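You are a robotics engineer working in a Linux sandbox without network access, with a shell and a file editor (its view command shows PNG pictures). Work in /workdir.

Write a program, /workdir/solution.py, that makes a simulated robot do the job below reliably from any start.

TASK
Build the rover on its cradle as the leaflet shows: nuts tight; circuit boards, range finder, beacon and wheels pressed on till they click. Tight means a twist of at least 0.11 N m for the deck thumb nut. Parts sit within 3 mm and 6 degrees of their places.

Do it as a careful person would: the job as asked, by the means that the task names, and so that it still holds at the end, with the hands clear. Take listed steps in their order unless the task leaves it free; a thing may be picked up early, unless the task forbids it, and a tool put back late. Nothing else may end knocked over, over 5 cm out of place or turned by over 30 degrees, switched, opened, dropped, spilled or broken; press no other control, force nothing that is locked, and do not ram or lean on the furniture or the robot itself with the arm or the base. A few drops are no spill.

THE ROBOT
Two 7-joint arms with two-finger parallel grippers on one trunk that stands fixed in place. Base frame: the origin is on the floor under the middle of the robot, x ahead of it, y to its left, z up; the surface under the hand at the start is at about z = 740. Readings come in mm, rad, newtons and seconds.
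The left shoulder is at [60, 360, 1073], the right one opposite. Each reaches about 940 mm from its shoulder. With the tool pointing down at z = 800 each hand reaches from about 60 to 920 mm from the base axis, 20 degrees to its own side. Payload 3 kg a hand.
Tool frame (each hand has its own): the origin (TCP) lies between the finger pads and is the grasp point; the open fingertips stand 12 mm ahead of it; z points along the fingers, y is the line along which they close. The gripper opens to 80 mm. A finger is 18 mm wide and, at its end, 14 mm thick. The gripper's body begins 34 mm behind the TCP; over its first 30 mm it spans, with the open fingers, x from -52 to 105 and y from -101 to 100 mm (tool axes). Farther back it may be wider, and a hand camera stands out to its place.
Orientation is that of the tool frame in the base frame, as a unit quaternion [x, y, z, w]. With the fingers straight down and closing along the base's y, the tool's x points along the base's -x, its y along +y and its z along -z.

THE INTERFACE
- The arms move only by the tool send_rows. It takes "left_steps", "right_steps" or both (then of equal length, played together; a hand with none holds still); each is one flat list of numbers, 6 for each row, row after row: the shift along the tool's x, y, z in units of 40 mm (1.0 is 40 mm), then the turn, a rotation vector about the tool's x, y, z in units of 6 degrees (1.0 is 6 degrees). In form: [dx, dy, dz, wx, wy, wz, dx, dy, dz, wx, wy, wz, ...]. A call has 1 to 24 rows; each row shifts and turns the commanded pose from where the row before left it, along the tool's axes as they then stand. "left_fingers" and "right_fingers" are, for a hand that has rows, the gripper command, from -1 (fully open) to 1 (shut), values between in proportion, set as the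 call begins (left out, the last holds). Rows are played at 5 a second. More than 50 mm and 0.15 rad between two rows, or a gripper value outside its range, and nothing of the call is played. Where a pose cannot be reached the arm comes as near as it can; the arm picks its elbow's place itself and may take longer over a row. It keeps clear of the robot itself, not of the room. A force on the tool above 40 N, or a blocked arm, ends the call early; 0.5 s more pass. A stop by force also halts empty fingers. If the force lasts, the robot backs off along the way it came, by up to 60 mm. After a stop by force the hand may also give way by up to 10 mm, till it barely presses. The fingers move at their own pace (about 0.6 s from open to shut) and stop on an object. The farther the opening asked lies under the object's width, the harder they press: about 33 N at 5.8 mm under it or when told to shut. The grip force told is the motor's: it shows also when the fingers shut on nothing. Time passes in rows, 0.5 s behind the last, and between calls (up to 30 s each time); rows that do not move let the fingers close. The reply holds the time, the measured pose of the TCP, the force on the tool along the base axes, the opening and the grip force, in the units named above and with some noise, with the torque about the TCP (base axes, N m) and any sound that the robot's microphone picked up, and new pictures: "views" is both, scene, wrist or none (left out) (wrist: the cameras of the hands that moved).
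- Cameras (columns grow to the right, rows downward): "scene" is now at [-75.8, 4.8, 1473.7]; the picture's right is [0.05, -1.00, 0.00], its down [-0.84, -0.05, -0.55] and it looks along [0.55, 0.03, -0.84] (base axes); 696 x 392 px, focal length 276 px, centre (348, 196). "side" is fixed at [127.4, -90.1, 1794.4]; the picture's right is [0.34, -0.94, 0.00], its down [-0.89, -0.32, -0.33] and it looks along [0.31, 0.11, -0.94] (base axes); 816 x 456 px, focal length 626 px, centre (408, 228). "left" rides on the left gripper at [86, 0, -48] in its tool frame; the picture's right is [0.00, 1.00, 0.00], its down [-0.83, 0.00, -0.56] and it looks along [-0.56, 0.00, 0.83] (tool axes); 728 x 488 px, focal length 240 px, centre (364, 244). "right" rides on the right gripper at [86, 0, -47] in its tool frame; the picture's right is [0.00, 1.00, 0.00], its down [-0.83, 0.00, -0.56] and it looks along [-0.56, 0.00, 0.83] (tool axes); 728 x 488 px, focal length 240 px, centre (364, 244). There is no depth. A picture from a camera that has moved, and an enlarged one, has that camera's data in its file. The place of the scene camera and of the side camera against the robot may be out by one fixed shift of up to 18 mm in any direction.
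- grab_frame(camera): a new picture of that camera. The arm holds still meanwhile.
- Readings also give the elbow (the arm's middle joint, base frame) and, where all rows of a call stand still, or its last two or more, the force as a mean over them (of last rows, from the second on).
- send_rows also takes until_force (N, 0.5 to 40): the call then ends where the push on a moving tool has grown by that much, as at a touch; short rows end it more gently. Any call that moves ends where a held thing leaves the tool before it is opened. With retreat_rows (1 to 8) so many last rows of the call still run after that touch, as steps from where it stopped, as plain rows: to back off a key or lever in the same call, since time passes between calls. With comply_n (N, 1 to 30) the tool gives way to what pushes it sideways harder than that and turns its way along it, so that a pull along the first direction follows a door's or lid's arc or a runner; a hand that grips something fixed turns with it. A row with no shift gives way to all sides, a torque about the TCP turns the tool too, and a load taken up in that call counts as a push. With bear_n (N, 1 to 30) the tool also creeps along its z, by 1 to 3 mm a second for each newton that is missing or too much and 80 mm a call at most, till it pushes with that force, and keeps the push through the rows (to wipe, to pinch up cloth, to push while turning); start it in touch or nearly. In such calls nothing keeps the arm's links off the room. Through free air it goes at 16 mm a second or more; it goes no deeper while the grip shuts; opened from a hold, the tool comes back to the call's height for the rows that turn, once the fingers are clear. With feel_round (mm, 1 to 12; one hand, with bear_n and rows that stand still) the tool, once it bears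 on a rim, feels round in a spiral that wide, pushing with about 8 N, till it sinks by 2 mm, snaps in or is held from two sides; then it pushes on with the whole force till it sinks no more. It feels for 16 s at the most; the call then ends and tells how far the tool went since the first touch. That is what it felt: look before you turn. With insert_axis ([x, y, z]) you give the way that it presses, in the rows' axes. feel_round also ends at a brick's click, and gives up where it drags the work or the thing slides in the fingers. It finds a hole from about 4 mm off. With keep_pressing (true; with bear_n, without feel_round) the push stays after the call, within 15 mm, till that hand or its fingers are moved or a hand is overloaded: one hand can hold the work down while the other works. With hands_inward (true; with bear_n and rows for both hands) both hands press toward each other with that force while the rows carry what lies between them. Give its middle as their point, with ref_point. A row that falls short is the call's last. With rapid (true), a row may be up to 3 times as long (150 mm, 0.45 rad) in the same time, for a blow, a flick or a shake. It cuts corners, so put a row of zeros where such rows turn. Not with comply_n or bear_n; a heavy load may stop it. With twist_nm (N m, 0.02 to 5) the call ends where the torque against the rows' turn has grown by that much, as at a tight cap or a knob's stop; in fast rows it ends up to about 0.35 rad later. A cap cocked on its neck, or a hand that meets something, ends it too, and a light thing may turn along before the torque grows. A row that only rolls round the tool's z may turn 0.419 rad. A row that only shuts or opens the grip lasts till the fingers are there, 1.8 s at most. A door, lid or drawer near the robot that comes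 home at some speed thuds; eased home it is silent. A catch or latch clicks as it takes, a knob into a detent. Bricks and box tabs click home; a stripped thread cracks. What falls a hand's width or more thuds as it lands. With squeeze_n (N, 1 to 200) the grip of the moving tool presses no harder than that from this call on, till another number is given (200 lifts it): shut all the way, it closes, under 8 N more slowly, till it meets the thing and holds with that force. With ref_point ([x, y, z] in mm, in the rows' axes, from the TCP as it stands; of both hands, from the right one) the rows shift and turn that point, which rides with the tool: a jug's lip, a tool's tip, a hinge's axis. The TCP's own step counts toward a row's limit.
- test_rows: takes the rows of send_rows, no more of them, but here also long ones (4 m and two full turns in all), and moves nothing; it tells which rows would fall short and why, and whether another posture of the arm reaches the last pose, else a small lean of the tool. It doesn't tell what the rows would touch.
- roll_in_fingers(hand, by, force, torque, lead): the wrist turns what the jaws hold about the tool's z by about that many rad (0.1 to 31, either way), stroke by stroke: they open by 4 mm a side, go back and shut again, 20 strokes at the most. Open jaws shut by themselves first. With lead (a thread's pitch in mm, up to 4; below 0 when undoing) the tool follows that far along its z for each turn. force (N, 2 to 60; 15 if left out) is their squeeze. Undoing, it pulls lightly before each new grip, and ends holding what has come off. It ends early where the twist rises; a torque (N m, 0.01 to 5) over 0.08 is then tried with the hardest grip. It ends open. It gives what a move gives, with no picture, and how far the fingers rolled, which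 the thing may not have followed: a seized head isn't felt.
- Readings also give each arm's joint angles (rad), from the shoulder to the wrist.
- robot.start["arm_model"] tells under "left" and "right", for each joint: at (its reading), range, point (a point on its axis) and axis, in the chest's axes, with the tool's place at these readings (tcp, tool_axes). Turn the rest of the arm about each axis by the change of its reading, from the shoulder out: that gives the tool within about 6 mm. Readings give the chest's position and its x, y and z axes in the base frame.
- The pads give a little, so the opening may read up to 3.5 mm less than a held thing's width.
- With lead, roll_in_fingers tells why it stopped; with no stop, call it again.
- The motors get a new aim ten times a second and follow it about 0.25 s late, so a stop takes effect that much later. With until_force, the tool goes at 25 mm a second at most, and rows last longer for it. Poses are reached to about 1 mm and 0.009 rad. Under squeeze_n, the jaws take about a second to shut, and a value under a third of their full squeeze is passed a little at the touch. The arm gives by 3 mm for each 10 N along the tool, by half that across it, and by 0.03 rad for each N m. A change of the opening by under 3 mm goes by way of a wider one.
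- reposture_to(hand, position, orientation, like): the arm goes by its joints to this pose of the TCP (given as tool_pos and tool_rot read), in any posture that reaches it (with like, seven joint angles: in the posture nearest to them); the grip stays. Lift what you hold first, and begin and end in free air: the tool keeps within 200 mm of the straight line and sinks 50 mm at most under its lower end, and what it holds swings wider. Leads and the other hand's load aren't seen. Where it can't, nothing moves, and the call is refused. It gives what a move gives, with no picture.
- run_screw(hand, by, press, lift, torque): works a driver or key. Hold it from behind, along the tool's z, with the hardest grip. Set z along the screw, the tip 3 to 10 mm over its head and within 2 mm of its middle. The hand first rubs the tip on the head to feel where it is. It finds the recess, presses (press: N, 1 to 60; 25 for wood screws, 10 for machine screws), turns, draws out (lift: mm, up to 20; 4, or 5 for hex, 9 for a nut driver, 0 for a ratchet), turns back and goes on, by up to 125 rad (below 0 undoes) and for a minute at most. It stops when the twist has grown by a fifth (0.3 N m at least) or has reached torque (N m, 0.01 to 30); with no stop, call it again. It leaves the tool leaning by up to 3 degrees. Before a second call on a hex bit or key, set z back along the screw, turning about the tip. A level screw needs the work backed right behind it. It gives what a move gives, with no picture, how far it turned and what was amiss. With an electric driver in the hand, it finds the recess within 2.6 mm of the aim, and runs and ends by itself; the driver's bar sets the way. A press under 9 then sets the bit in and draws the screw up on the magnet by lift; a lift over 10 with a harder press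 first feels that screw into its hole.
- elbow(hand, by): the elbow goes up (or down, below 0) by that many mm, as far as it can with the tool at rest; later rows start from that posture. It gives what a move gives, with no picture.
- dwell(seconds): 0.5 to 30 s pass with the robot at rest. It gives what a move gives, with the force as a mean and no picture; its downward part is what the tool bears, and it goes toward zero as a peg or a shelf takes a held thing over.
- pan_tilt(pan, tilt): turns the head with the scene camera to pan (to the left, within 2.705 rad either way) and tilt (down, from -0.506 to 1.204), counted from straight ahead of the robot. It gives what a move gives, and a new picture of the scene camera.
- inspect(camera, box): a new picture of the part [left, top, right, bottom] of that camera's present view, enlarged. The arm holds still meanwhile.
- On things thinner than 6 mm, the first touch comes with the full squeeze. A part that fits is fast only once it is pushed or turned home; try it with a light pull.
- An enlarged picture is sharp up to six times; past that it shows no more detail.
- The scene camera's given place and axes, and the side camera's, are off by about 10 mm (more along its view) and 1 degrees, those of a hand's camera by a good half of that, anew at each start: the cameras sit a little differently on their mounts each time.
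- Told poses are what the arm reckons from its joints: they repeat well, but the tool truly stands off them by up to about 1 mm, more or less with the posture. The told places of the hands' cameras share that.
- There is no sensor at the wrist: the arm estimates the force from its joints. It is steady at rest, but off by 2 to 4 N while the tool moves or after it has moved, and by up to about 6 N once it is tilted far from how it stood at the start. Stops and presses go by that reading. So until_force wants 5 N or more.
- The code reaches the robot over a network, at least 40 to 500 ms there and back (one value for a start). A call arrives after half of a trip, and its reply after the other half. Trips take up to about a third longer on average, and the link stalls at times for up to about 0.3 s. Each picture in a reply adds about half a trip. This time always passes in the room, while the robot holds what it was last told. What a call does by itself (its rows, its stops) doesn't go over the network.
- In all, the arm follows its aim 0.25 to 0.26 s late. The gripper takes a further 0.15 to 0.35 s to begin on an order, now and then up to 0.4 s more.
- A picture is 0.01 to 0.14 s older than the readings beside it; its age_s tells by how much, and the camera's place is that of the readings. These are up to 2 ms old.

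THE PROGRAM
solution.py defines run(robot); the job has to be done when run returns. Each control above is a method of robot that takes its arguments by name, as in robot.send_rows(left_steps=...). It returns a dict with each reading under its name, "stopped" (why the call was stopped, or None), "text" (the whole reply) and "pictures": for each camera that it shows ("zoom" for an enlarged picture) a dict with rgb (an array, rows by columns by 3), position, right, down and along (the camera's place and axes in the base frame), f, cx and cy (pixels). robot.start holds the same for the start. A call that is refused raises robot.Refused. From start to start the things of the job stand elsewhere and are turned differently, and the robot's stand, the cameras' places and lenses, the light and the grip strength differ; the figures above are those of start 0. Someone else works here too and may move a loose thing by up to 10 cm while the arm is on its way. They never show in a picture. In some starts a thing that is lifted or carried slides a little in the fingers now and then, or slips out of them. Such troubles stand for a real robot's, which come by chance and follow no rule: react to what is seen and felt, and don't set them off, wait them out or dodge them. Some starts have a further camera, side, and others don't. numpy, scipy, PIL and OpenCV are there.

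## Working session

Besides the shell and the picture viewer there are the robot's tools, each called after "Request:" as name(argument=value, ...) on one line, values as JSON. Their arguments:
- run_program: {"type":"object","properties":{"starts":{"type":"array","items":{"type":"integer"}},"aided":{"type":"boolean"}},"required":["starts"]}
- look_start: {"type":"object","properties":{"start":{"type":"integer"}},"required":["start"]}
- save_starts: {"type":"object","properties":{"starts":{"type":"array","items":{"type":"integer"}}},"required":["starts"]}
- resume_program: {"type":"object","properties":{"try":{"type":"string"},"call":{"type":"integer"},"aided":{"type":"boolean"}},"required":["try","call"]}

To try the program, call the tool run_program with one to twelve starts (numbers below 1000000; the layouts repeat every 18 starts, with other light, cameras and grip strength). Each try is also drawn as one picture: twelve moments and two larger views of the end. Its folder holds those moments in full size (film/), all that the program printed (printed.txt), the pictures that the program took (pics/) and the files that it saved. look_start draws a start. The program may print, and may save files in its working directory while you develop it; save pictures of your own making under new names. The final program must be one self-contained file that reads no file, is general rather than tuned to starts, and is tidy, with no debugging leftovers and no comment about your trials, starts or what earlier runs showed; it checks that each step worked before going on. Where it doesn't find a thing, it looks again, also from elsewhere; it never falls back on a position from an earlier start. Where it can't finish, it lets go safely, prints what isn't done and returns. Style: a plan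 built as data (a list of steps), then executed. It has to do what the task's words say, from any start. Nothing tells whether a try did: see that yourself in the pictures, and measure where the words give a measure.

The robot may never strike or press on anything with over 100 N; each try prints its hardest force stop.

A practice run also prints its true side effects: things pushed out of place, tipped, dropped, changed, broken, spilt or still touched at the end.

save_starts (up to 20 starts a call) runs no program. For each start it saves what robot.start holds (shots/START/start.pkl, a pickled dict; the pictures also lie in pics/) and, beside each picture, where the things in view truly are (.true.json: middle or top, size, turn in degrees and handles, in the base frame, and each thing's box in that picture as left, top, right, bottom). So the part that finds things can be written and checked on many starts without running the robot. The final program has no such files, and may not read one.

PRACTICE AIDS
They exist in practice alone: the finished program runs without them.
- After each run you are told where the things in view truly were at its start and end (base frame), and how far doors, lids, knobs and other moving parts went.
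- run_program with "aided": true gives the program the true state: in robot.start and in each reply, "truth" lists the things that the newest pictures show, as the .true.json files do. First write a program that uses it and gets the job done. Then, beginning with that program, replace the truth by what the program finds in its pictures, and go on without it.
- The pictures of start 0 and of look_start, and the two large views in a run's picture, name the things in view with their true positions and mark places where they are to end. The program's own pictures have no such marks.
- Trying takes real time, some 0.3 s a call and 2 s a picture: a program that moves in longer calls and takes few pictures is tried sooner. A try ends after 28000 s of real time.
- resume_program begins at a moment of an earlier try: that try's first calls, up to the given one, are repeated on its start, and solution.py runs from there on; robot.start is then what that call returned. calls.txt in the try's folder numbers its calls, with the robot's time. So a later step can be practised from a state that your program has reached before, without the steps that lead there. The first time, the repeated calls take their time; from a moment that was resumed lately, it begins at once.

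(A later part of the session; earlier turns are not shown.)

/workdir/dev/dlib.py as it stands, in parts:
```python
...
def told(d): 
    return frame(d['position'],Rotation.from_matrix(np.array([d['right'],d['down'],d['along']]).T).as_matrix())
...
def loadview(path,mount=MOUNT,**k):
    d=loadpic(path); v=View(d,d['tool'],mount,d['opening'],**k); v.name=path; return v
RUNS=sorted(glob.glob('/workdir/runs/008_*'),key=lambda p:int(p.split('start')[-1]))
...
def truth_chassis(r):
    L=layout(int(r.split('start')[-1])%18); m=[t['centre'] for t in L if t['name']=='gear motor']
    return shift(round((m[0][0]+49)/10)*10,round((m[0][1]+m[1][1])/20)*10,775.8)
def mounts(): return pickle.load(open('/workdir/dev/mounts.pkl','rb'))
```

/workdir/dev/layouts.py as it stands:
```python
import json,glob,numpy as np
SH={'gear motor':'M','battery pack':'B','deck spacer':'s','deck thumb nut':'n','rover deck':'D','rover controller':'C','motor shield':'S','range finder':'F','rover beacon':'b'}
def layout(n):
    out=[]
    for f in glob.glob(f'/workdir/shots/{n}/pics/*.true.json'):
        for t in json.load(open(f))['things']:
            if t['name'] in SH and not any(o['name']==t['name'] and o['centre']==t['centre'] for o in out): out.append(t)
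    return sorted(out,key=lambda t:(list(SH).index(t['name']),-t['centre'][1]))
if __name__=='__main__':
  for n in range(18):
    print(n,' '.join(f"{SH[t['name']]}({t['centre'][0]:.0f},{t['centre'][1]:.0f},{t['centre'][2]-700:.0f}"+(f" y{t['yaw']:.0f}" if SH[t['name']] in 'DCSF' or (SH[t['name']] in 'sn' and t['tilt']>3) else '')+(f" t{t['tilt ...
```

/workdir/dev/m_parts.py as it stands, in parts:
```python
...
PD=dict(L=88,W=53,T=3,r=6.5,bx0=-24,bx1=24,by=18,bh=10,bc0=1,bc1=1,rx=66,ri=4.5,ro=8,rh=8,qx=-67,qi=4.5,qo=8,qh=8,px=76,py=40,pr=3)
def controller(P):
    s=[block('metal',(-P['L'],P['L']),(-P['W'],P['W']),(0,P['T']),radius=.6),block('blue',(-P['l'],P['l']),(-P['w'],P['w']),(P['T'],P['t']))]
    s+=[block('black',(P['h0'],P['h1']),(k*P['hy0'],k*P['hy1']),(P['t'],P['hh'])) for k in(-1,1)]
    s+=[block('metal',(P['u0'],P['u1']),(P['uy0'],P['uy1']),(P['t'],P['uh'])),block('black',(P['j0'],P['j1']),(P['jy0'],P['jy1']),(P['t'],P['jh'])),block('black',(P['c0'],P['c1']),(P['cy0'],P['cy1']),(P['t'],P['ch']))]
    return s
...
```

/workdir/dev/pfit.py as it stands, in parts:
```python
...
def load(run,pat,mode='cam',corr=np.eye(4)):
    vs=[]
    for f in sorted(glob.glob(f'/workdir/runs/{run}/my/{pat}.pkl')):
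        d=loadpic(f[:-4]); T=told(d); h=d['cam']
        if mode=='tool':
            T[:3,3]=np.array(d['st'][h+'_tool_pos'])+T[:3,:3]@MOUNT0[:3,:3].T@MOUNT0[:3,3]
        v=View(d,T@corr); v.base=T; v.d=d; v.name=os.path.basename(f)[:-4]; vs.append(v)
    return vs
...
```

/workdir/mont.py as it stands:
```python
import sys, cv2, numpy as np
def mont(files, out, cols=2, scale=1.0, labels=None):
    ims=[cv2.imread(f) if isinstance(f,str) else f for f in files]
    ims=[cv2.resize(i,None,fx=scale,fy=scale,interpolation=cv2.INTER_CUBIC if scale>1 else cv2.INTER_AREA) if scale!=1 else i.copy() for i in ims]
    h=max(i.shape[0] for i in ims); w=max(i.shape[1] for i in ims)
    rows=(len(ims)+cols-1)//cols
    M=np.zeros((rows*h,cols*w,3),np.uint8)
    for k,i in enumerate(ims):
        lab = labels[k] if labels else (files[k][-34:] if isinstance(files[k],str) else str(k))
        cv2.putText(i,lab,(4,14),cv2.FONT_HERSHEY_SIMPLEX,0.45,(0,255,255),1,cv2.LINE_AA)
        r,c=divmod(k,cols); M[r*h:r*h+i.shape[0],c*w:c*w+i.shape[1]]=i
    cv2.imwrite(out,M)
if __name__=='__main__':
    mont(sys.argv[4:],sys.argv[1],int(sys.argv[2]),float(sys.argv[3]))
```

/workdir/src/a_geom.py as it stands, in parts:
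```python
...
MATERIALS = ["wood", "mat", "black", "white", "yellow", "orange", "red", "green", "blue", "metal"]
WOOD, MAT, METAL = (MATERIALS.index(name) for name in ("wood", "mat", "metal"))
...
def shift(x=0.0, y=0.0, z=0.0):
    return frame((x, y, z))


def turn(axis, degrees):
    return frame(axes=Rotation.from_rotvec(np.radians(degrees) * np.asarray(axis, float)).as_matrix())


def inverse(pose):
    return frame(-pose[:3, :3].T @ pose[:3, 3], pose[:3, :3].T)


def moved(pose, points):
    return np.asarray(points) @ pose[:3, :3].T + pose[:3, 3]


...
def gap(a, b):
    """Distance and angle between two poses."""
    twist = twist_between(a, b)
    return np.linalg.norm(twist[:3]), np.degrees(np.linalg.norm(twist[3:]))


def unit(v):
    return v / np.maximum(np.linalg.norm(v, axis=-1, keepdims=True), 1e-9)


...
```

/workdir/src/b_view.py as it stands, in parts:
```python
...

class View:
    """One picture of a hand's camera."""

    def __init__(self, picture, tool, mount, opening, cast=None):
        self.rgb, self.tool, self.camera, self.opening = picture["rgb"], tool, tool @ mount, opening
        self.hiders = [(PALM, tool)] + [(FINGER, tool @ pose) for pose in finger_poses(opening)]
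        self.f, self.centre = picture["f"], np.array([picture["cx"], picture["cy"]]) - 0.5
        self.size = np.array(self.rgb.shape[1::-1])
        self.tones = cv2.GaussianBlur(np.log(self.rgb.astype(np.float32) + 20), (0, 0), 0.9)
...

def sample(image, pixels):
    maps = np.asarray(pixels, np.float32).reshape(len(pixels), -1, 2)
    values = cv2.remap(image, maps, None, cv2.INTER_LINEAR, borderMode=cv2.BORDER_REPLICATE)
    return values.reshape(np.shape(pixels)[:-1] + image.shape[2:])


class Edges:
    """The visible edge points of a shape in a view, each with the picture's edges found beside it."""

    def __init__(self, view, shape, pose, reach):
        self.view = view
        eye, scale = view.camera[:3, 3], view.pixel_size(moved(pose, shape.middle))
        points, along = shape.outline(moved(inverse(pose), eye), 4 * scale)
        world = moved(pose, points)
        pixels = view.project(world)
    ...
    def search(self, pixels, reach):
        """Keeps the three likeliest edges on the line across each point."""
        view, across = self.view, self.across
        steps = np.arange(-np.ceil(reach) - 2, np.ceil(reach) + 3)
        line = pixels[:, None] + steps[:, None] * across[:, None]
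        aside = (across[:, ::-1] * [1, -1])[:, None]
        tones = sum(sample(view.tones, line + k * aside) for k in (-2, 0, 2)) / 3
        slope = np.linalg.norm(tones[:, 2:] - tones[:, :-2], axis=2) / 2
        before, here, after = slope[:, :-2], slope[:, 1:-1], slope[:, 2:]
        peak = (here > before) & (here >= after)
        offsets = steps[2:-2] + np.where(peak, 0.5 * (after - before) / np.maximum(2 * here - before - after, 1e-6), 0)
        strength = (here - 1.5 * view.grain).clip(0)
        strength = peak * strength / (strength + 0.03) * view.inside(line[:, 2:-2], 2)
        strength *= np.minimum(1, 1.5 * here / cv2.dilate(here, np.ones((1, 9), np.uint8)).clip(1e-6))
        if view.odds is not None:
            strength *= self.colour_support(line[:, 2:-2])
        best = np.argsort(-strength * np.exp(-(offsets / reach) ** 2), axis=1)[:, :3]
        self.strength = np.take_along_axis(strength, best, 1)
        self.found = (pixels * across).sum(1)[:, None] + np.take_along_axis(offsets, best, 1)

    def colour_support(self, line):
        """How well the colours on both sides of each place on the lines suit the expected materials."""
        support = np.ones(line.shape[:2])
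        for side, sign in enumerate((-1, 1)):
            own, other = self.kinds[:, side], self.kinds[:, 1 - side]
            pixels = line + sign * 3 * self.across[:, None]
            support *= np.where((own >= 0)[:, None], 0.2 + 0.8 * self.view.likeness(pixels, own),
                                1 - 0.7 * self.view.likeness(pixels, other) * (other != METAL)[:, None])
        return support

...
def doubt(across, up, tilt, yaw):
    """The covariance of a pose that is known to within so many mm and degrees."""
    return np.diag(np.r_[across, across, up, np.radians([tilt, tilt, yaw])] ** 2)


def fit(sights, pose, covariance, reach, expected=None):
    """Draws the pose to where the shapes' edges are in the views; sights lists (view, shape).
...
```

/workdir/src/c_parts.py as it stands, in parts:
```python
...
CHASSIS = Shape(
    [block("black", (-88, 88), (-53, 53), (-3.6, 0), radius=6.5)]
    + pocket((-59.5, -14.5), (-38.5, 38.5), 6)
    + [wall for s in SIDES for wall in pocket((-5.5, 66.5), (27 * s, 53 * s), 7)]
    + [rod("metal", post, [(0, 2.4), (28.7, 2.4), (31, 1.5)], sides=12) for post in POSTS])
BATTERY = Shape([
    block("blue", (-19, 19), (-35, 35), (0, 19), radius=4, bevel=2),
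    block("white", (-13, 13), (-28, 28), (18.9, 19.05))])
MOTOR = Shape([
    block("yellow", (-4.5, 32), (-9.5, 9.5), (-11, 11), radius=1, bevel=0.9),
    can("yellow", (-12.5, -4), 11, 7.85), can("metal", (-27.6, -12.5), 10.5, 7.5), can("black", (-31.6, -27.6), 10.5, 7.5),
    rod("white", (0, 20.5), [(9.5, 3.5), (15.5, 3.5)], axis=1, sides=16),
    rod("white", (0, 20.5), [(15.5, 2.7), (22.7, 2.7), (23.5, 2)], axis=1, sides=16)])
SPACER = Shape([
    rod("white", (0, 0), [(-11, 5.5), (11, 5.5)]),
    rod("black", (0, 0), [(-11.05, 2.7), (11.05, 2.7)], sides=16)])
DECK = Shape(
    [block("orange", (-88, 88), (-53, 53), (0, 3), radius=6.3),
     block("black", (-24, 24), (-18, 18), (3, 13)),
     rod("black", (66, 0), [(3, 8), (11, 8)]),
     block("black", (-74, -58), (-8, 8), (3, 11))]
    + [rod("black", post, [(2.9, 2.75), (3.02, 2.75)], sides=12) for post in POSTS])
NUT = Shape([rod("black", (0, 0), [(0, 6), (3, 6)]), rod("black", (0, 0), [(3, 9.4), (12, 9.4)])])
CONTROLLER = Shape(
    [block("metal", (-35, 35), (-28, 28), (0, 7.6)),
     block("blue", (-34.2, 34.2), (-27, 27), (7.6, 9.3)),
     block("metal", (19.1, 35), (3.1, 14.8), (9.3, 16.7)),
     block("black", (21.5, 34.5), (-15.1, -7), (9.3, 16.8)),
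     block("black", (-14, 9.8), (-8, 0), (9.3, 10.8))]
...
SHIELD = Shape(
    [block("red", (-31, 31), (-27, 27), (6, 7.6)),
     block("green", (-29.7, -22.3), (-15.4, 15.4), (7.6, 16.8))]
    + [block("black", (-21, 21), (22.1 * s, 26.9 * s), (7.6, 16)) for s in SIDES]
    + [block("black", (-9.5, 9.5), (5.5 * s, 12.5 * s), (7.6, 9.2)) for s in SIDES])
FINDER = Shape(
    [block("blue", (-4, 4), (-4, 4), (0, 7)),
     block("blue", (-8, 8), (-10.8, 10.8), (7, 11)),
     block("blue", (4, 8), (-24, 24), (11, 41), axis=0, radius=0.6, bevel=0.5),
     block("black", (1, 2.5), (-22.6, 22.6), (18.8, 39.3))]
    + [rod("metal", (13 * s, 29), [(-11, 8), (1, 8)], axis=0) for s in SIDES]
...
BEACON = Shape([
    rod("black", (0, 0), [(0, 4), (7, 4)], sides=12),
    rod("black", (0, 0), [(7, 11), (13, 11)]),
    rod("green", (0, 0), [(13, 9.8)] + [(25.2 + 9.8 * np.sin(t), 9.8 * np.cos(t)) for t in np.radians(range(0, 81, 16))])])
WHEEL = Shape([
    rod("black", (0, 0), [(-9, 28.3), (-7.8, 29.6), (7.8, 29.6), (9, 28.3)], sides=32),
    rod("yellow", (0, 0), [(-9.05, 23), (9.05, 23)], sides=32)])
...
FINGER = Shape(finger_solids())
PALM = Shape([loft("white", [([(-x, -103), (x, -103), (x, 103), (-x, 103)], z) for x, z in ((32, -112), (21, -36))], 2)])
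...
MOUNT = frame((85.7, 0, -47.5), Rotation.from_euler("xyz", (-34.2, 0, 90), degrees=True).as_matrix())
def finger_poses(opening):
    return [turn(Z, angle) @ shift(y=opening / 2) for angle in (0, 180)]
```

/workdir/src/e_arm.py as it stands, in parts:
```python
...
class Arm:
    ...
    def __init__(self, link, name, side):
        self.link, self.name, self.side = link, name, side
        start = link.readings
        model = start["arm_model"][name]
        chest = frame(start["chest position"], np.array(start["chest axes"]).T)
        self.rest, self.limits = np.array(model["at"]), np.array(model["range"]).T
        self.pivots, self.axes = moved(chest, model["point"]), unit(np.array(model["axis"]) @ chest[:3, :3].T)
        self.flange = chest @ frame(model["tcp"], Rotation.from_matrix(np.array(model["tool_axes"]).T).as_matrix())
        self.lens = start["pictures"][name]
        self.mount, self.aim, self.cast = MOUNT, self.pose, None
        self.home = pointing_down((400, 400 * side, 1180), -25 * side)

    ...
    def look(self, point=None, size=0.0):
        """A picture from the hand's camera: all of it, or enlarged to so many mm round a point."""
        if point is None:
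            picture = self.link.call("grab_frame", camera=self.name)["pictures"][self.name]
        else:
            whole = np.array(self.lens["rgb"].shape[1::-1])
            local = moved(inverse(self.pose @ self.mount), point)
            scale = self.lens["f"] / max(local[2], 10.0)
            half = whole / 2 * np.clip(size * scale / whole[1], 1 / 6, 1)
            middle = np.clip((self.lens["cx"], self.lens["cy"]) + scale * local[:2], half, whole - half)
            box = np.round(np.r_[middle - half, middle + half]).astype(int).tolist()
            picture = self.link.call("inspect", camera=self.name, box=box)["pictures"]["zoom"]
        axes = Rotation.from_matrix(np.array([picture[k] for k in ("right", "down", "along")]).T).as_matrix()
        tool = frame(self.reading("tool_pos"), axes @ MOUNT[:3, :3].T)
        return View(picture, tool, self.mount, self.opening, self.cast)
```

View /workdir/v/a.png

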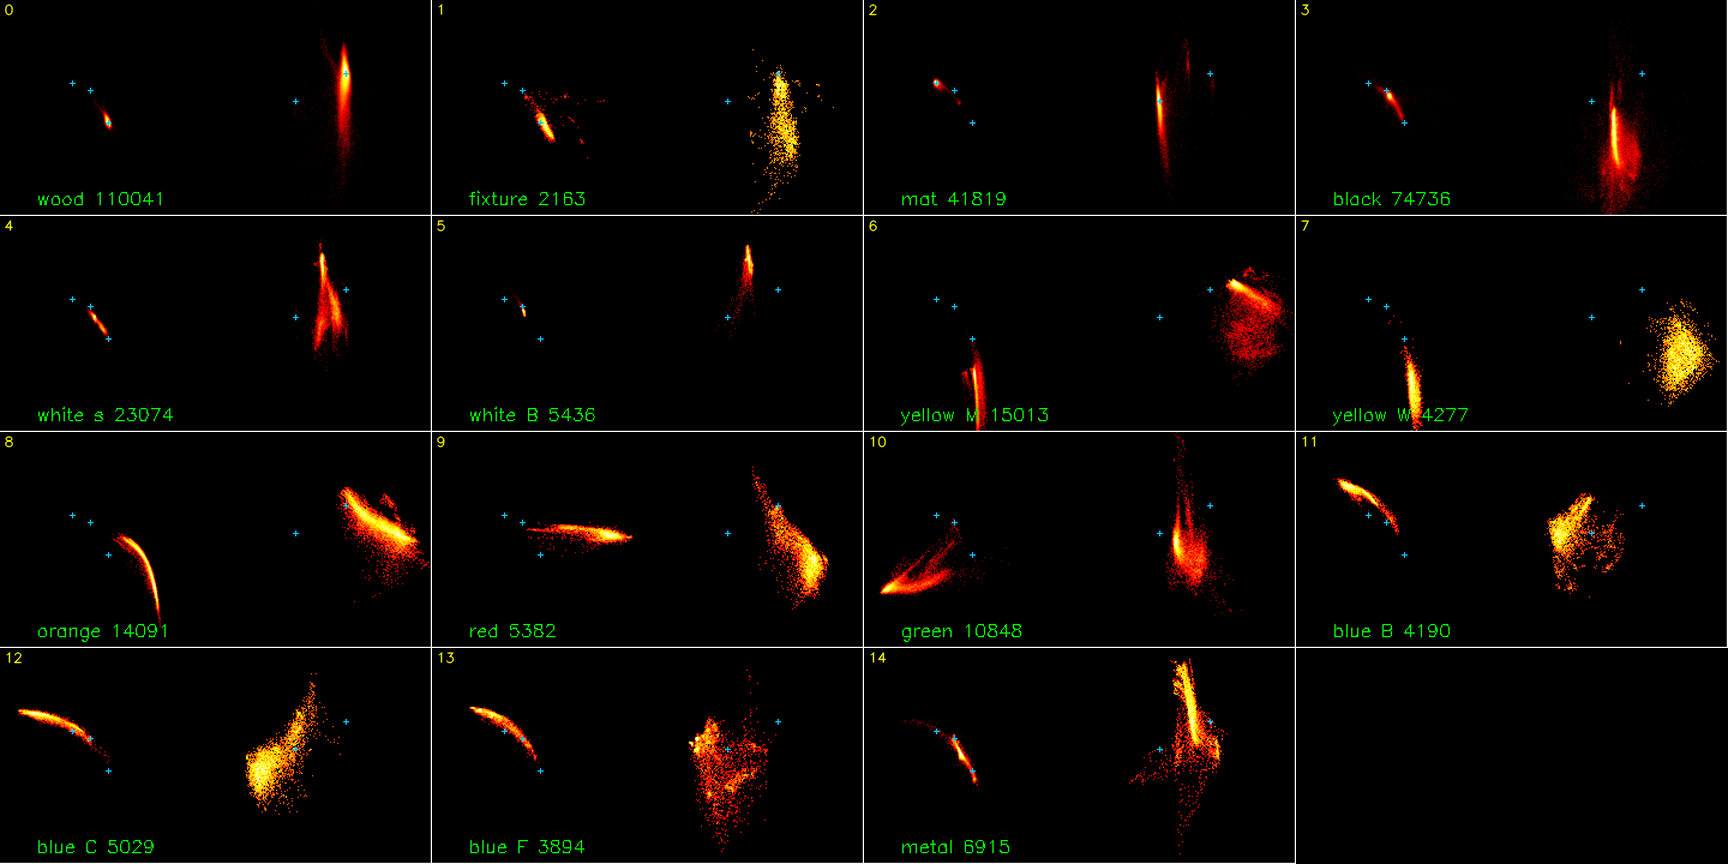

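```bash
cd /workdir; cat > dev/palette.py <<'E'
exec(open('/workdir/dev/dlib.py').read())
from scipy.cluster.vq import kmeans2
T,K,WH=pickle.load(open('dev/norm.pkl','rb')); A=np.array([[1/3,1/3,1/3],[1,-1,0],[0,-1,1]]).T
S=np.array([.25,.07,.07]); rs=np.random.RandomState(0); P={}
for i,(n,k,keep) in enumerate(zip(MATERIALS,(6,4,6,6,6,6,6,6,8,4),(.985,.93,.96,.97,.97,.98,.96,.96,.95,.9))):
    m=(K==i)&(WH!='L')&(WH!='palm')&~((WH=='fin')&(i==9))&~((WH=='s')&(i==2))&~((WH=='T')&(i==3)); t=T[m]/S
    _,inv,cnt=np.unique(np.round(t*1.3),axis=0,return_inverse=True,return_counts=True); c=cnt[inv.ravel()]
    ok=c>=np.quantile(c,1-keep); t=t[ok]; p=c[ok]**-.7; t=t[rs.choice(len(t),6000,p=p/p.sum())]
    best=min((kmeans2(t,k,30,minit='++',seed=s) for s in range(5)),key=lambda r:((t-r[0][r[1]])**2).sum())
    res=(t-best[0][best[1]])*S; rgb=np.round(np.exp(best[0]*S@np.linalg.inv(A))-20).astype(int); rgb=rgb[np.argsort(rgb.sum(1))]
    P[n]=(round(float(np.sqrt((res[:,1:]**2).mean())),3),[tuple(map(int,x)) for x in rgb]); print(f'    "{n}": ({P[n][0]}, {P[n][1]}),',res.std(0))
print(np.exp(np.array([[4.85,.2,-.36],[4.48,-.2,.08]])@np.linalg.inv(A))-20)
E
python3 dev/palette.py
```

```text
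    "wood": (0.029, [(50, 38, 21), (63, 43, 20), (90, 71, 48), (112, 87, 53), (155, 125, 83), (149, 132, 105)]), [0.14 0.02 0.03]
    "mat": (0.017, [(29, 38, 41), (44, 57, 63), (61, 79, 87), (139, 130, 110)]), [0.09 0.01 0.02]
    "black": (0.035, [(11, 12, 11), (16, 13, 9), (32, 25, 14), (31, 29, 26), (41, 35, 27), (58, 55, 50)]), [0.16 0.03 0.04]
    "white": (0.022, [(59, 57, 50), (82, 65, 42), (99, 84, 62), (101, 92, 76), (160, 152, 131), (164, 161, 152)]), [0.12 0.02 0.03]
    "yellow": (0.056, [(68, 45, 7), (73, 51, 16), (83, 54, 4), (154, 112, 15), (165, 122, 31), (172, 134, 50)]), [0.21 0.03 0.07]
    "orange": (0.037, [(152, 61, 12), (149, 63, 20), (157, 70, 31), (149, 72, 40), (155, 83, 57), (167, 105, 81)]), [0.14 0.03 0.04]
    "red": (0.048, [(71, 22, 16), (103, 22, 16), (97, 26, 20), (114, 44, 38), (114, 59, 53), (134, 95, 86)]), [0.17 0.06 0.04]
    "green": (0.06, [(42, 69, 25), (53, 67, 28), (40, 85, 33), (39, 100, 38), (81, 114, 65), (158, 163, 134)]), [0.2  0.06 0.06]
    "blue": (0.053, [(25, 37, 49), (40, 43, 48), (18, 52, 75), (27, 52, 71), (36, 67, 106), (78, 74, 71), (56, 79, 111), (75, 90, 107)]), [0.2  0.06 0.05]
    "metal": (0.038, [(81, 80, 74), (106, 82, 49), (125, 112, 87), (203, 196, 177)]), [0.16 0.03 0.05]
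[[144.57 114.74  74.  ]
 [ 55.19  71.84  79.48]]
```

```bash
cd /workdir; python3 - <<'E'
s=open('src/b_view.py').read()
a=s.index("class View:"); b=s.index("def sample(")
s=s[:a]+'''# For each material: the scatter of its hue, and its colours from shade to glare. Wood and mat lead with their usual one.
PALETTE = {
    "wood": (0.025, [(145, 115, 74), (205, 166, 110), (105, 82, 50), (72, 55, 33), (60, 41, 20), (42, 31, 17)]),
    "mat": (0.018, [(55, 72, 80), (84, 106, 116), (38, 50, 55), (24, 32, 35)]),
    "black": (0.035, [(11, 12, 11), (16, 13, 9), (29, 23, 14), (31, 29, 26), (41, 35, 27), (56, 53, 49)]),
    "white": (0.024, [(62, 60, 53), (84, 68, 46), (99, 84, 62), (101, 92, 76), (160, 152, 131), (164, 161, 152)]),
    "yellow": (0.056, [(68, 45, 7), (73, 51, 16), (83, 54, 4), (154, 112, 15), (165, 122, 31), (172, 134, 50)]),
    "orange": (0.04, [(152, 61, 12), (149, 63, 20), (157, 70, 31), (149, 72, 40), (155, 83, 57), (167, 105, 81), (88, 36, 10)]),
    "red": (0.048, [(71, 22, 16), (103, 22, 16), (97, 26, 20), (114, 44, 38), (114, 59, 53), (134, 95, 86)]),
    "green": (0.06, [(42, 69, 25), (53, 67, 28), (40, 85, 33), (39, 100, 38), (81, 114, 65)]),
    "blue": (0.05, [(22, 35, 49), (38, 43, 51), (18, 52, 75), (27, 52, 71), (36, 67, 106), (56, 79, 111), (75, 90, 109)]),
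    "metal": (0.05, [(45, 42, 36), (81, 80, 74), (106, 84, 55), (125, 112, 87), (203, 196, 177)])}
TO_HUES = np.array([[1 / 3, 1, 0], [1 / 3, -1, -1], [1 / 3, 0, 1]], np.float32)


def tone(rgb):
    return np.log(np.asarray(rgb, np.float32) + 20)


def sample(image, pixels):
    maps = np.asarray(pixels, np.float32).reshape(len(pixels), -1, 2)
    values = cv2.remap(image, maps, None, cv2.INTER_LINEAR, borderMode=cv2.BORDER_REPLICATE)
    return values.reshape(np.shape(pixels)[:-1] + image.shape[2:])


def lattice(xs, ys):
    return np.stack(np.meshgrid(xs, ys), -1)


class View:
    """One picture of a hand's camera."""

    def __init__(self, picture, tool, mount, opening):
        self.tool, self.camera, self.opening = tool, tool @ mount, opening
        self.hand = [(PALM, tool)] + [(FINGER, tool @ pose) for pose in finger_poses(opening)]
        self.hiders, self.table = self.hand, None
        self.f, self.centre = picture["f"], np.array([picture["cx"], picture["cy"]]) - 0.5
        self.rgb, self.size = picture["rgb"], np.array(picture["rgb"].shape[1::-1])
        self.tones = cv2.GaussianBlur(tone(self.rgb), (0, 0), 0.9)
        self.grain = 1.5 * np.median(np.abs(np.diff(self.tones[::7], axis=1))) + 0.002

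    def project(self, points):
        local = moved(inverse(self.camera), points)
        return self.centre + self.f * local[..., :2] / np.maximum(local[..., 2:], 1.0)

    def rays(self, pixels):
        flat = (np.asarray(pixels, float) - self.centre) / self.f
        return unit(np.concatenate([flat, np.ones_like(flat[..., :1])], -1)) @ self.camera[:3, :3].T

    def at_height(self, pixels, z):
        rays, eye = self.rays(pixels), self.camera[:3, 3]
        return eye + rays * (z - eye[2]) / np.minimum(rays[..., 2:], -0.02)

    def inside(self, pixels, margin=0):
        return ((pixels >= margin) & (pixels <= self.size - 1 - margin)).all(-1)

    def pixel_size(self, point):
        return max(moved(inverse(self.camera), point)[2], 1.0) / self.f

    def cast(self, shape, pose, pixels):
        return shape.cast(moved(inverse(pose), self.camera[:3, 3]), self.rays(pixels) @ pose[:3, :3])

    def free_depth(self, pixels):
        """How far each pixel's ray goes before something other than the sought thing stops it."""
        eye, rays, depth = self.camera[:3, 3], self.rays(pixels), np.full(len(pixels), np.inf)
        for shape, pose in self.hiders:
            toward = moved(pose, shape.middle) - eye
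            if (rays @ toward).max(initial=0) ** 2 >= toward @ toward - shape.radius ** 2:
                depth = np.minimum(depth, shape.cast(moved(inverse(pose), eye), rays @ pose[:3, :3])[0])
        return depth

    def covered(self):
        """The pixels that the hand and the known things take up."""
        mask = np.zeros(self.size[::-1], np.uint8)
        for shape, pose in self.hiders:
            for hull in shape.hulls:
                pixels = self.project(moved(pose, hull)).clip(-9000, 9000).astype(np.int32)
                if (moved(inverse(self.camera) @ pose, hull)[:, 2] > 1).any():
                    cv2.fillConvexPoly(mask, cv2.convexHull(pixels), 1)
        return mask

    def sort_colours(self, ground, light):
        """Judges the light by the wood and mat among the ground points, then rates each colour in the picture."""
        pixels = self.project(ground)
        pixels = pixels[self.inside(pixels)]
        usual = tone([PALETTE[name][1][0] for name in ("wood", "mat")])
        lights = (sample(self.tones, pixels)[:, None] - usual).reshape(-1, 3) if len(pixels) else np.zeros((0, 3))
        for tolerance in (0.15, 0.08, 0.05):
            alike = lights[np.linalg.norm((lights - light) @ TO_HUES[:, 1:], axis=1) < tolerance]
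            if len(alike) > 0.05 * len(pixels):
                light = np.median(alike @ TO_HUES, axis=0) @ np.linalg.inv(TO_HUES)
        levels = ((cv2.GaussianBlur(self.tones, (0, 0), 0.8) - tone(0)) / 0.025).astype(np.int32)
        codes = (levels[..., 0] << 14) + (levels[..., 1] << 7) + levels[..., 2]
        present = np.bincount(codes.ravel()) > 0
        self.codes = (np.cumsum(present, dtype=np.int32) - 1)[codes]
        hues = ((((np.flatnonzero(present)[:, None] >> [14, 7, 0]) & 127) + 0.5) * 0.025 + tone(0)) @ TO_HUES
        density = []
        for scatter, colours in (PALETTE[name] for name in MATERIALS):
            scatter = np.hypot(scatter, 0.015 + self.grain)
            apart = (hues[:, None] - np.minimum(tone(colours) + light, tone(255)) @ TO_HUES) / [0.22, scatter, scatter]
            density.append((1 + (apart ** 2).sum(2).min(1) / 8) ** -5.5 * (0.04 / scatter) ** 2)
        density = np.array(density)
        rivals = np.array([np.delete(density, [i, METAL], 0).max(0) for i in range(len(density))])
        self.table = (density / (density + rivals + 0.002)).T.astype(np.float32)
        self.table[:, METAL] = 0.6 * (density[METAL] / (density[METAL] + 0.01)) * (1 - 0.5 * self.table[:, :2].max(1))
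        return light

    def likeness(self, pixels, material=slice(None)):
        """From 0 to 1: how much the pixels look like a material, or like each."""
        x, y = np.moveaxis(np.round(pixels).clip(0, self.size - 1).astype(int), -1, 0)
        return self.table[self.codes[y, x], material]


'''+s[s.index("class Edges:"):]
s=s.replace("if view.odds is not None","if view.table is not None")
s=s.replace('''            support *= np.where((own >= 0)[:, None], 0.2 + 0.8 * self.view.likeness(pixels, own),
                                1 - 0.7 * self.view.likeness(pixels, other) * (other != METAL)[:, None])''','''            support *= np.where(own >= 0, np.minimum(1, 0.25 + 1.5 * self.view.likeness(pixels, own)),
                                1 - 0.6 * self.view.likeness(pixels, other) * (other != METAL))''').replace("own, other = self.kinds[:, side], self.kinds[:, 1 - side]","own, other = self.kinds[:, [side]], self.kinds[:, [1 - side]]")
open('src/b_view.py','w').write(s)
s=open('src/e_arm.py').read()
s=s.replace("View(picture, tool, self.mount, self.opening, self.cast)","View(picture, tool, self.mount, self.opening)").replace("self.mount, self.aim, self.cast = MOUNT, self.pose, None","self.mount, self.aim, self.light = MOUNT, self.pose, np.zeros(3)")
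open('src/e_arm.py','w').write(s)
E
cat >> dev/dlib.py <<'E'
GROUND=np.dstack([lattice(np.arange(-225,200,5.),np.arange(-600,600,5.)),np.full((240,85),-32.)]).reshape(-1,3)
def colourmap(v):
    cols=np.array([(90,150,200),(130,110,80),(0,0,0),(255,255,255),(0,230,255),(0,120,255),(0,0,220),(0,200,0),(255,60,0)],np.float32)
    t=v.table[:,:9]; c=cols[t.argmax(1)]; w=t.max(1,keepdims=True).clip(0,.7)/.7
    return (c*w+(1-w)*np.array([255,0,255])).astype(np.uint8)[v.codes]
E
cat > dev/t.py <<'E'
exec(open('/workdir/dev/dlib.py').read())
M=mounts(); ims=[]
for r,n in (('3','tile_left0'),('12','tile_right2'),('13','close_s4_left'),('19','tile_right0'),('2','home_right'),('16','close_F7_right'),('0','close_n5_right'),('26','tile_left2')):
    r='/workdir/runs/008_start'+r; a='left' if 'left' in n else 'right'; v=loadview(f'{r}/my/{n}',M[r,a]); C=truth_chassis(r)
    t=time.time(); print(v.sort_colours(moved(C,GROUND),np.zeros(3)),len(v.table),time.time()-t)
    ims+=[v.rgb[...,::-1],colourmap(v)]
mont(ims,'v/a.png',4,.65)
E
python3 dev/t.py
```

```text
[0.26 0.28 0.31] 7464 0.0519411563873291
[-0.19 -0.19 -0.19] 8399 0.0376276969909668
[-0.15 -0.14 -0.13] 1203 0.017979145050048828
[0.37 0.37 0.34] 11775 0.05091595649719238
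[0.34 0.39 0.41] 15721 0.06541919708251953
[-0.39 -0.39 -0.4 ] 9350 0.04046893119812012
[-0.11 -0.07 -0.04] 3062 0.024005651473999023
[ 0.01  0.01 -0.  ] 10289 0.04694771766662598
```

View /workdir/v/a.png

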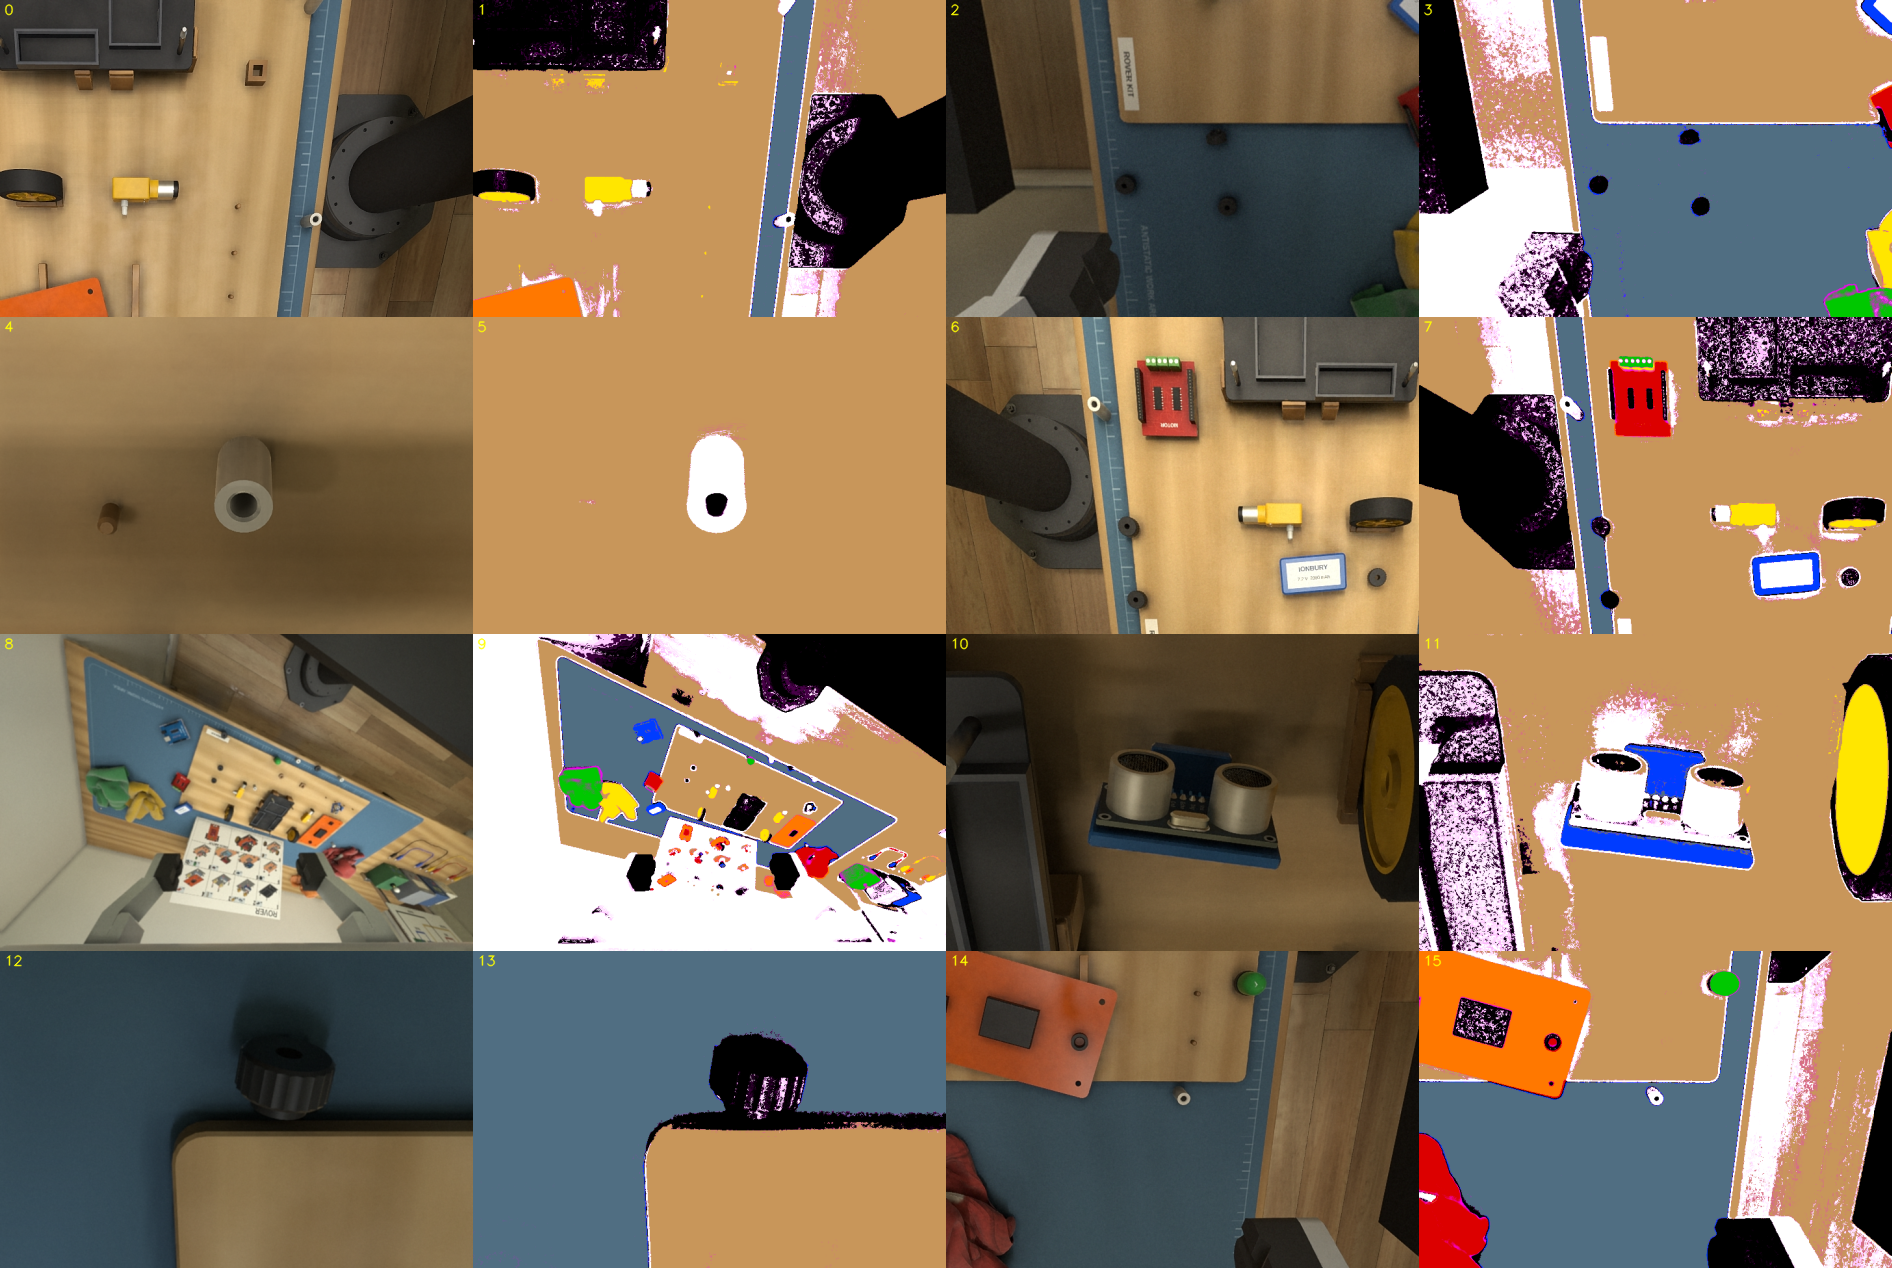

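```bash
cd /workdir; python3 - <<'E'
s=open('src/b_view.py').read()
s=s.replace('''        rivals = np.array([np.delete(density, [i, METAL], 0).max(0) for i in range(len(density))])
''','''        rivalry = np.where(np.arange(len(density)) <= MAT, 2.0, 0.3)[:, None] * density
        rivals = np.array([np.delete(rivalry, [i, METAL], 0).max(0) for i in range(len(density))])
''')
open('src/b_view.py','w').write(s)
E
cat > src/d_find.py <<'E'


# ----------------------------------------------------------------------------
# Finding things
# ----------------------------------------------------------------------------

UPRIGHT, HALF_TURN = np.eye(4), turn(Z, 180)


def ways(lie, span=360, step=15):
    """A way to lie, at each heading."""
    return [turn(Z, yaw) @ lie for yaw in range(0, span, step)]


class Kind:
    """A sort of part: its shape, its telling colour, the ways it may lie, and the turn that is easily mistaken."""

    def __init__(self, name, shape, colour, lies, twin=None):
        self.name, self.shape, self.colour, self.twin = name, shape, MATERIALS.index(colour), twin
        self.lies = [shift(z=-moved(lie, shape.corners)[:, 2].min()) @ lie for lie in lies]
        self.telling = np.vstack([rings.reshape(-1, 3) for material, rings in shape.solids if material == colour])
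        self.spot = np.prod(np.sort(np.ptp(self.telling, axis=0))[1:]) ** 0.5 / 2


KINDS = {kind.name: kind for kind in (
    Kind("deck", DECK, "orange", ways(UPRIGHT, 180, 10), HALF_TURN),
    Kind("wheel", WHEEL, "black", ways(turn(X, 90), 180) + [UPRIGHT]),
    Kind("shield", SHIELD, "red", ways(UPRIGHT)),
    Kind("battery", BATTERY, "blue", ways(UPRIGHT, 180)),
    Kind("controller", CONTROLLER, "blue", ways(UPRIGHT), HALF_TURN),
    Kind("motor", MOTOR, "yellow", ways(UPRIGHT) + ways(turn(X, 180)) + ways(turn(X, 90))),
    Kind("beacon", BEACON, "green", [UPRIGHT] + ways(turn(Y, 93), 360, 20)),
    Kind("finder", FINDER, "blue", ways(UPRIGHT) + ways(turn(Y, 90)) + ways(turn(Y, -85))),
    Kind("nut", NUT, "black", [UPRIGHT, turn(X, 180)] + ways(turn(Y, 90), 360, 30)),
    Kind("spacer", SPACER, "white", [UPRIGHT] + ways(turn(Y, 90), 180)))}
FRAME = Kind("chassis", CHASSIS, "black", [turn(Z, yaw) for yaw in range(-30, 31, 10)])


def stencil(view, shape, pose, pixels):
    """Weights by pixel and material that reward the shape's colours inside its outline and punish them round it."""
    face = view.cast(shape, pose, pixels.reshape(-1, 2))[1].reshape(pixels.shape[:2])
    inside = (shape.materials[face][..., None] == np.arange(len(MATERIALS))) & (face >= 0)[..., None]
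    areas = inside.sum((0, 1))
    shares = np.sqrt(areas) / max(np.sqrt(areas).sum(), 1)
    ring = cv2.dilate((face >= 0).astype(np.uint8), np.ones((5, 5), np.uint8)) & (face < 0)
    return (inside * shares / areas.clip(1) - ring[..., None] * shares / max(ring.sum(), 1)).astype(np.float32)


def evidence(view, pixels, covered):
    """Above zero where the pixels look like each material; zero where nothing can be told."""
    known = view.inside(pixels) & (sample(covered, pixels) == 0)
    return (view.likeness(pixels) - 0.4).astype(np.float32) * known[..., None]


def patch(view, shape, pose, rim=0):
    """A square lattice of pixels that takes in the shape."""
    step = shape.radius / view.pixel_size(moved(pose, shape.middle)) / 12
    steps = np.arange(-14 - rim, 15 + rim) * step
    return view.project(moved(pose, shape.middle)) + lattice(steps, steps)


def colour_match(view, shape, pose, covered):
    pixels = patch(view, shape, pose)
    return float((stencil(view, shape, pose, pixels) * evidence(view, pixels, covered)).sum())


def spots(view, kind, ground, covered, count):
    """The pixels at which the kind's colour gathers in a spot of its size; ground is an even lattice of points."""
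    pixels = view.project(ground)
    seen = view.inside(pixels)
    if not seen.any():
        return []
    window = np.ix_(seen.any(1), seen.any(0))
    pixels, blur = pixels[window], 0.6 * kind.spot / np.linalg.norm(ground[0, 1] - ground[0, 0])
    colour = view.likeness(pixels, kind.colour) * seen[window] * (sample(covered, pixels) == 0)
    near, far = (cv2.GaussianBlur(colour, (0, 0), blur * k, borderType=cv2.BORDER_CONSTANT) for k in (1, 2))
    height = near - far
    peaks = np.argwhere((height > 0.04) & (height == cv2.dilate(height, np.ones((int(blur) * 2 + 1,) * 2, np.uint8))))
    return [pixels[i, j] for i, j in sorted(peaks, key=lambda at: -height[tuple(at)])[:count]]


def guesses(view, kind, pixel, floor, covered):
    """For each way to lie, the pose near the pixel that suits the colours best, with its score; best first."""
    found, slide = [], 4
    for lie in kind.lies:
        telling = moved(lie, (kind.telling.min(0) + kind.telling.max(0)) / 2)
        level = floor(view.at_height(pixel, floor(None) + telling[2]))
        pose = shift(*(view.at_height(pixel, level + telling[2]) - telling)) @ lie
        pixels = patch(view, kind.shape, pose, slide)
        weights = stencil(view, kind.shape, pose, pixels[slide:-slide, slide:-slide])
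        seen = evidence(view, pixels, covered)
        scores = sum(cv2.matchTemplate(seen[..., m], weights[..., m], cv2.TM_CCORR) for m in set(kind.shape.materials))
        i, j = np.unravel_index(scores.argmax(), scores.shape)
        here, there = view.at_height(pixels[[slide + 14, i + 14], [slide + 14, j + 14]], moved(pose, kind.shape.middle)[2])
        found.append((scores[i, j], shift(*(there - here)) @ pose))
    return sorted(found, key=lambda guess: -guess[0])


def search(view, kind, ground, floor, count=6, leeway=doubt(6, 2, 8, 10)):
    """Where things of a kind are in the view: a list of (merit, pose)."""
    covered, found = view.covered(), []
    for pixel in spots(view, kind, ground, covered, count):
        options = guesses(view, kind, pixel, floor, covered)
        poses = [pose for score, pose in options[:3] if score > max(0.12, 0.8 * options[0][0])]
        rated = []
        for pose in poses + [pose @ kind.twin for pose in poses[:1] if kind.twin is not None]:
            pose, _, support = fit([(view, kind.shape)], pose, leeway, 2 + kind.shape.radius / 10)
            rated.append((support * colour_match(view, kind.shape, pose, covered).clip(0) ** 0.5, pose, support))
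        found += sorted(rated, key=lambda entry: -entry[0])[:1]
    return found
E
sed -i 's/return float((stencil(view, shape, pose, pixels) \* evidence(view, pixels, covered)).sum())/return (stencil(view, shape, pose, pixels) * evidence(view, pixels, covered)).sum()/' src/d_find.py
cat > dev/t.py <<'E'
exec(open('/workdir/dev/dlib.py').read())
M=mounts()
G=np.dstack([lattice(np.arange(200,950,4.),np.arange(-600,600,4.)),np.full((300,188),776.)])
for r in RUNS:
    C=truth_chassis(r)
    for a in('left','right'):
        t=time.time(); v=loadview(f'{r}/my/home_{a}',M[r,a]); v.sort_colours(G[::3,::3].reshape(-1,3),np.zeros(3))
        f=search(v,FRAME,G,lambda p:772.,4,doubt(15,8,.3,8))
        print(r[-7:],a,round(time.time()-t,1),' | '.join(f'{m:.2f} {s:.2f} {(inverse(C)@p)[:3,3].round()} {gap(C,p)[1]:.0f}' for m,p,s in f))
E
python3 dev/t.py
```

```text
_start0 left 0.5 0.57 0.65 [ 2. -3. -5.] 1 | 0.08 0.16 [-275.  293.   -3.] 36 | 0.06 0.16 [-291.  -35.   -6.] 1 | 0.15 0.27 [486. -47.  -2.] 29
_start0 right 0.4 0.53 0.61 [ 0.  2. -5.] 1 | 0.09 0.19 [-276. -290.  -13.] 29 | 0.04 0.11 [ 275. -249.    1.] 30
_start2 left 0.5 0.47 0.61 [  6. -17. -15.] 1 | 0.10 0.18 [-418.  404.    5.] 33 | 0.11 0.21 [-316.   62.    7.] 2 | 0.03 0.09 [-285. -212.   -2.] 38
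_start2 right 0.4 0.49 0.61 [  8.   7. -13.] 0 | 0.10 0.17 [-422. -105.    9.] 36 | 0.08 0.16 [-307. -491.   -8.] 4
_start3 left 0.4 0.55 0.63 [ 3. -5. -8.] 1 | 0.10 0.18 [-465.  252.   -8.] 36 | 0.13 0.23 [-327.  -35.    1.] 2
_start3 right 0.5 0.49 0.60 [ 3.  4. -7.] 1 | 0.10 0.18 [-463. -251.   -1.] 34 | 0.08 0.18 [-271. -582.   -8.] 1 | 0.05 0.13 [-316. -434.   -5.] 2
_start7 left 0.4 0.48 0.56 [  7. -12. -14.] 1 | 0.10 0.17 [-416.  245.  -12.] 22 | 0.14 0.24 [-321.  -30.   -1.] 5
_start7 right 0.4 0.48 0.58 [ 4.  5. -7.] 1 | 0.09 0.17 [-414. -247.   -9.] 34 | 0.04 0.12 [-291. -578.   -8.] 23
start10 left 0.4 0.52 0.61 [  5.  -9. -13.] 0 | 0.10 0.17 [-412.  245.  -11.] 34 | 0.13 0.23 [-321.  -26.    9.] 6
start10 right 0.4 0.49 0.59 [ 5.  8. -7.] 0 | 0.10 0.17 [-415. -249.  -15.] 36 | 0.07 0.17 [-289. -584.   -2.] 1
start12 left 0.3 0.53 0.63 [ 3. -8. -6.] 0 | 0.11 0.18 [-286.  330.    4.] 25
start12 right 0.3 0.49 0.59 [  2.   3. -10.] 1 | 0.11 0.20 [-278. -223.  -10.] 34
start13 left 0.3 0.57 0.65 [ 0. -1. -6.] 1 | 0.12 0.21 [-320.  253.    7.] 32
start13 right 0.4 0.56 0.67 [ 2.  1. -4.] 0 | 0.13 0.22 [-315. -238.   -6.] 30 | 0.03 0.11 [ 224. -232.   -0.] 7
start15 left 0.4 0.58 0.67 [ 1. -3. -6.] 0 | 0.12 0.20 [-359.  289.  -16.] 36 | 0.08 0.16 [-281.  -34.   -3.] 0
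start15 right 0.5 0.53 0.63 [ 3.  3. -5.] 0 | 0.11 0.20 [-364. -251.   -2.] 32 | 0.07 0.22 [-284. -587.  -12.] 1 | 0.07 0.19 [290.  19.  -3.] 9
start16 left 0.4 0.51 0.60 [  4.  -7. -10.] 0 | 0.12 0.21 [-353.  340.   -9.] 33 | 0.07 0.16 [-272.    6.   -2.] 11
start16 right 0.4 0.53 0.64 [ 3.  3. -6.] 1 | 0.10 0.19 [-360. -197.   -1.] 34 | 0.08 0.20 [-278. -550.   -5.] 1
start19 left 0.5 0.51 0.61 [  5.  -8. -11.] 0 | 0.10 0.17 [-465.  297.  -11.] 35 | 0.10 0.20 [-299.    0.    3.] 3 | 0.04 0.10 [-269. -153.   -2.] 8
start19 right 0.4 0.53 0.62 [ 5.  6. -8.] 0 | 0.11 0.19 [-457. -238.   -5.] 34 | 0.08 0.18 [-284. -553.   -6.] 1
start22 left 0.3 0.46 0.56 [ 1. -1. -6.] 2 | 0.12 0.20 [-320.  402.    7.] 34
start22 right 0.3 0.54 0.63 [  4.   8. -13.] 0 | 0.09 0.16 [-281. -122.  -15.] 35
start26 left 0.4 0.53 0.64 [ 1. -4. -8.] 1 | 0.10 0.18 [-364.  292.  -12.] 22 | 0.05 0.12 [-272.   22.    2.] 15
start26 right 0.4 0.47 0.58 [ 5.  6. -9.] 1 | 0.09 0.16 [-351. -243.   -8.] 31 | 0.05 0.13 [-283. -552.   -6.] 16
```

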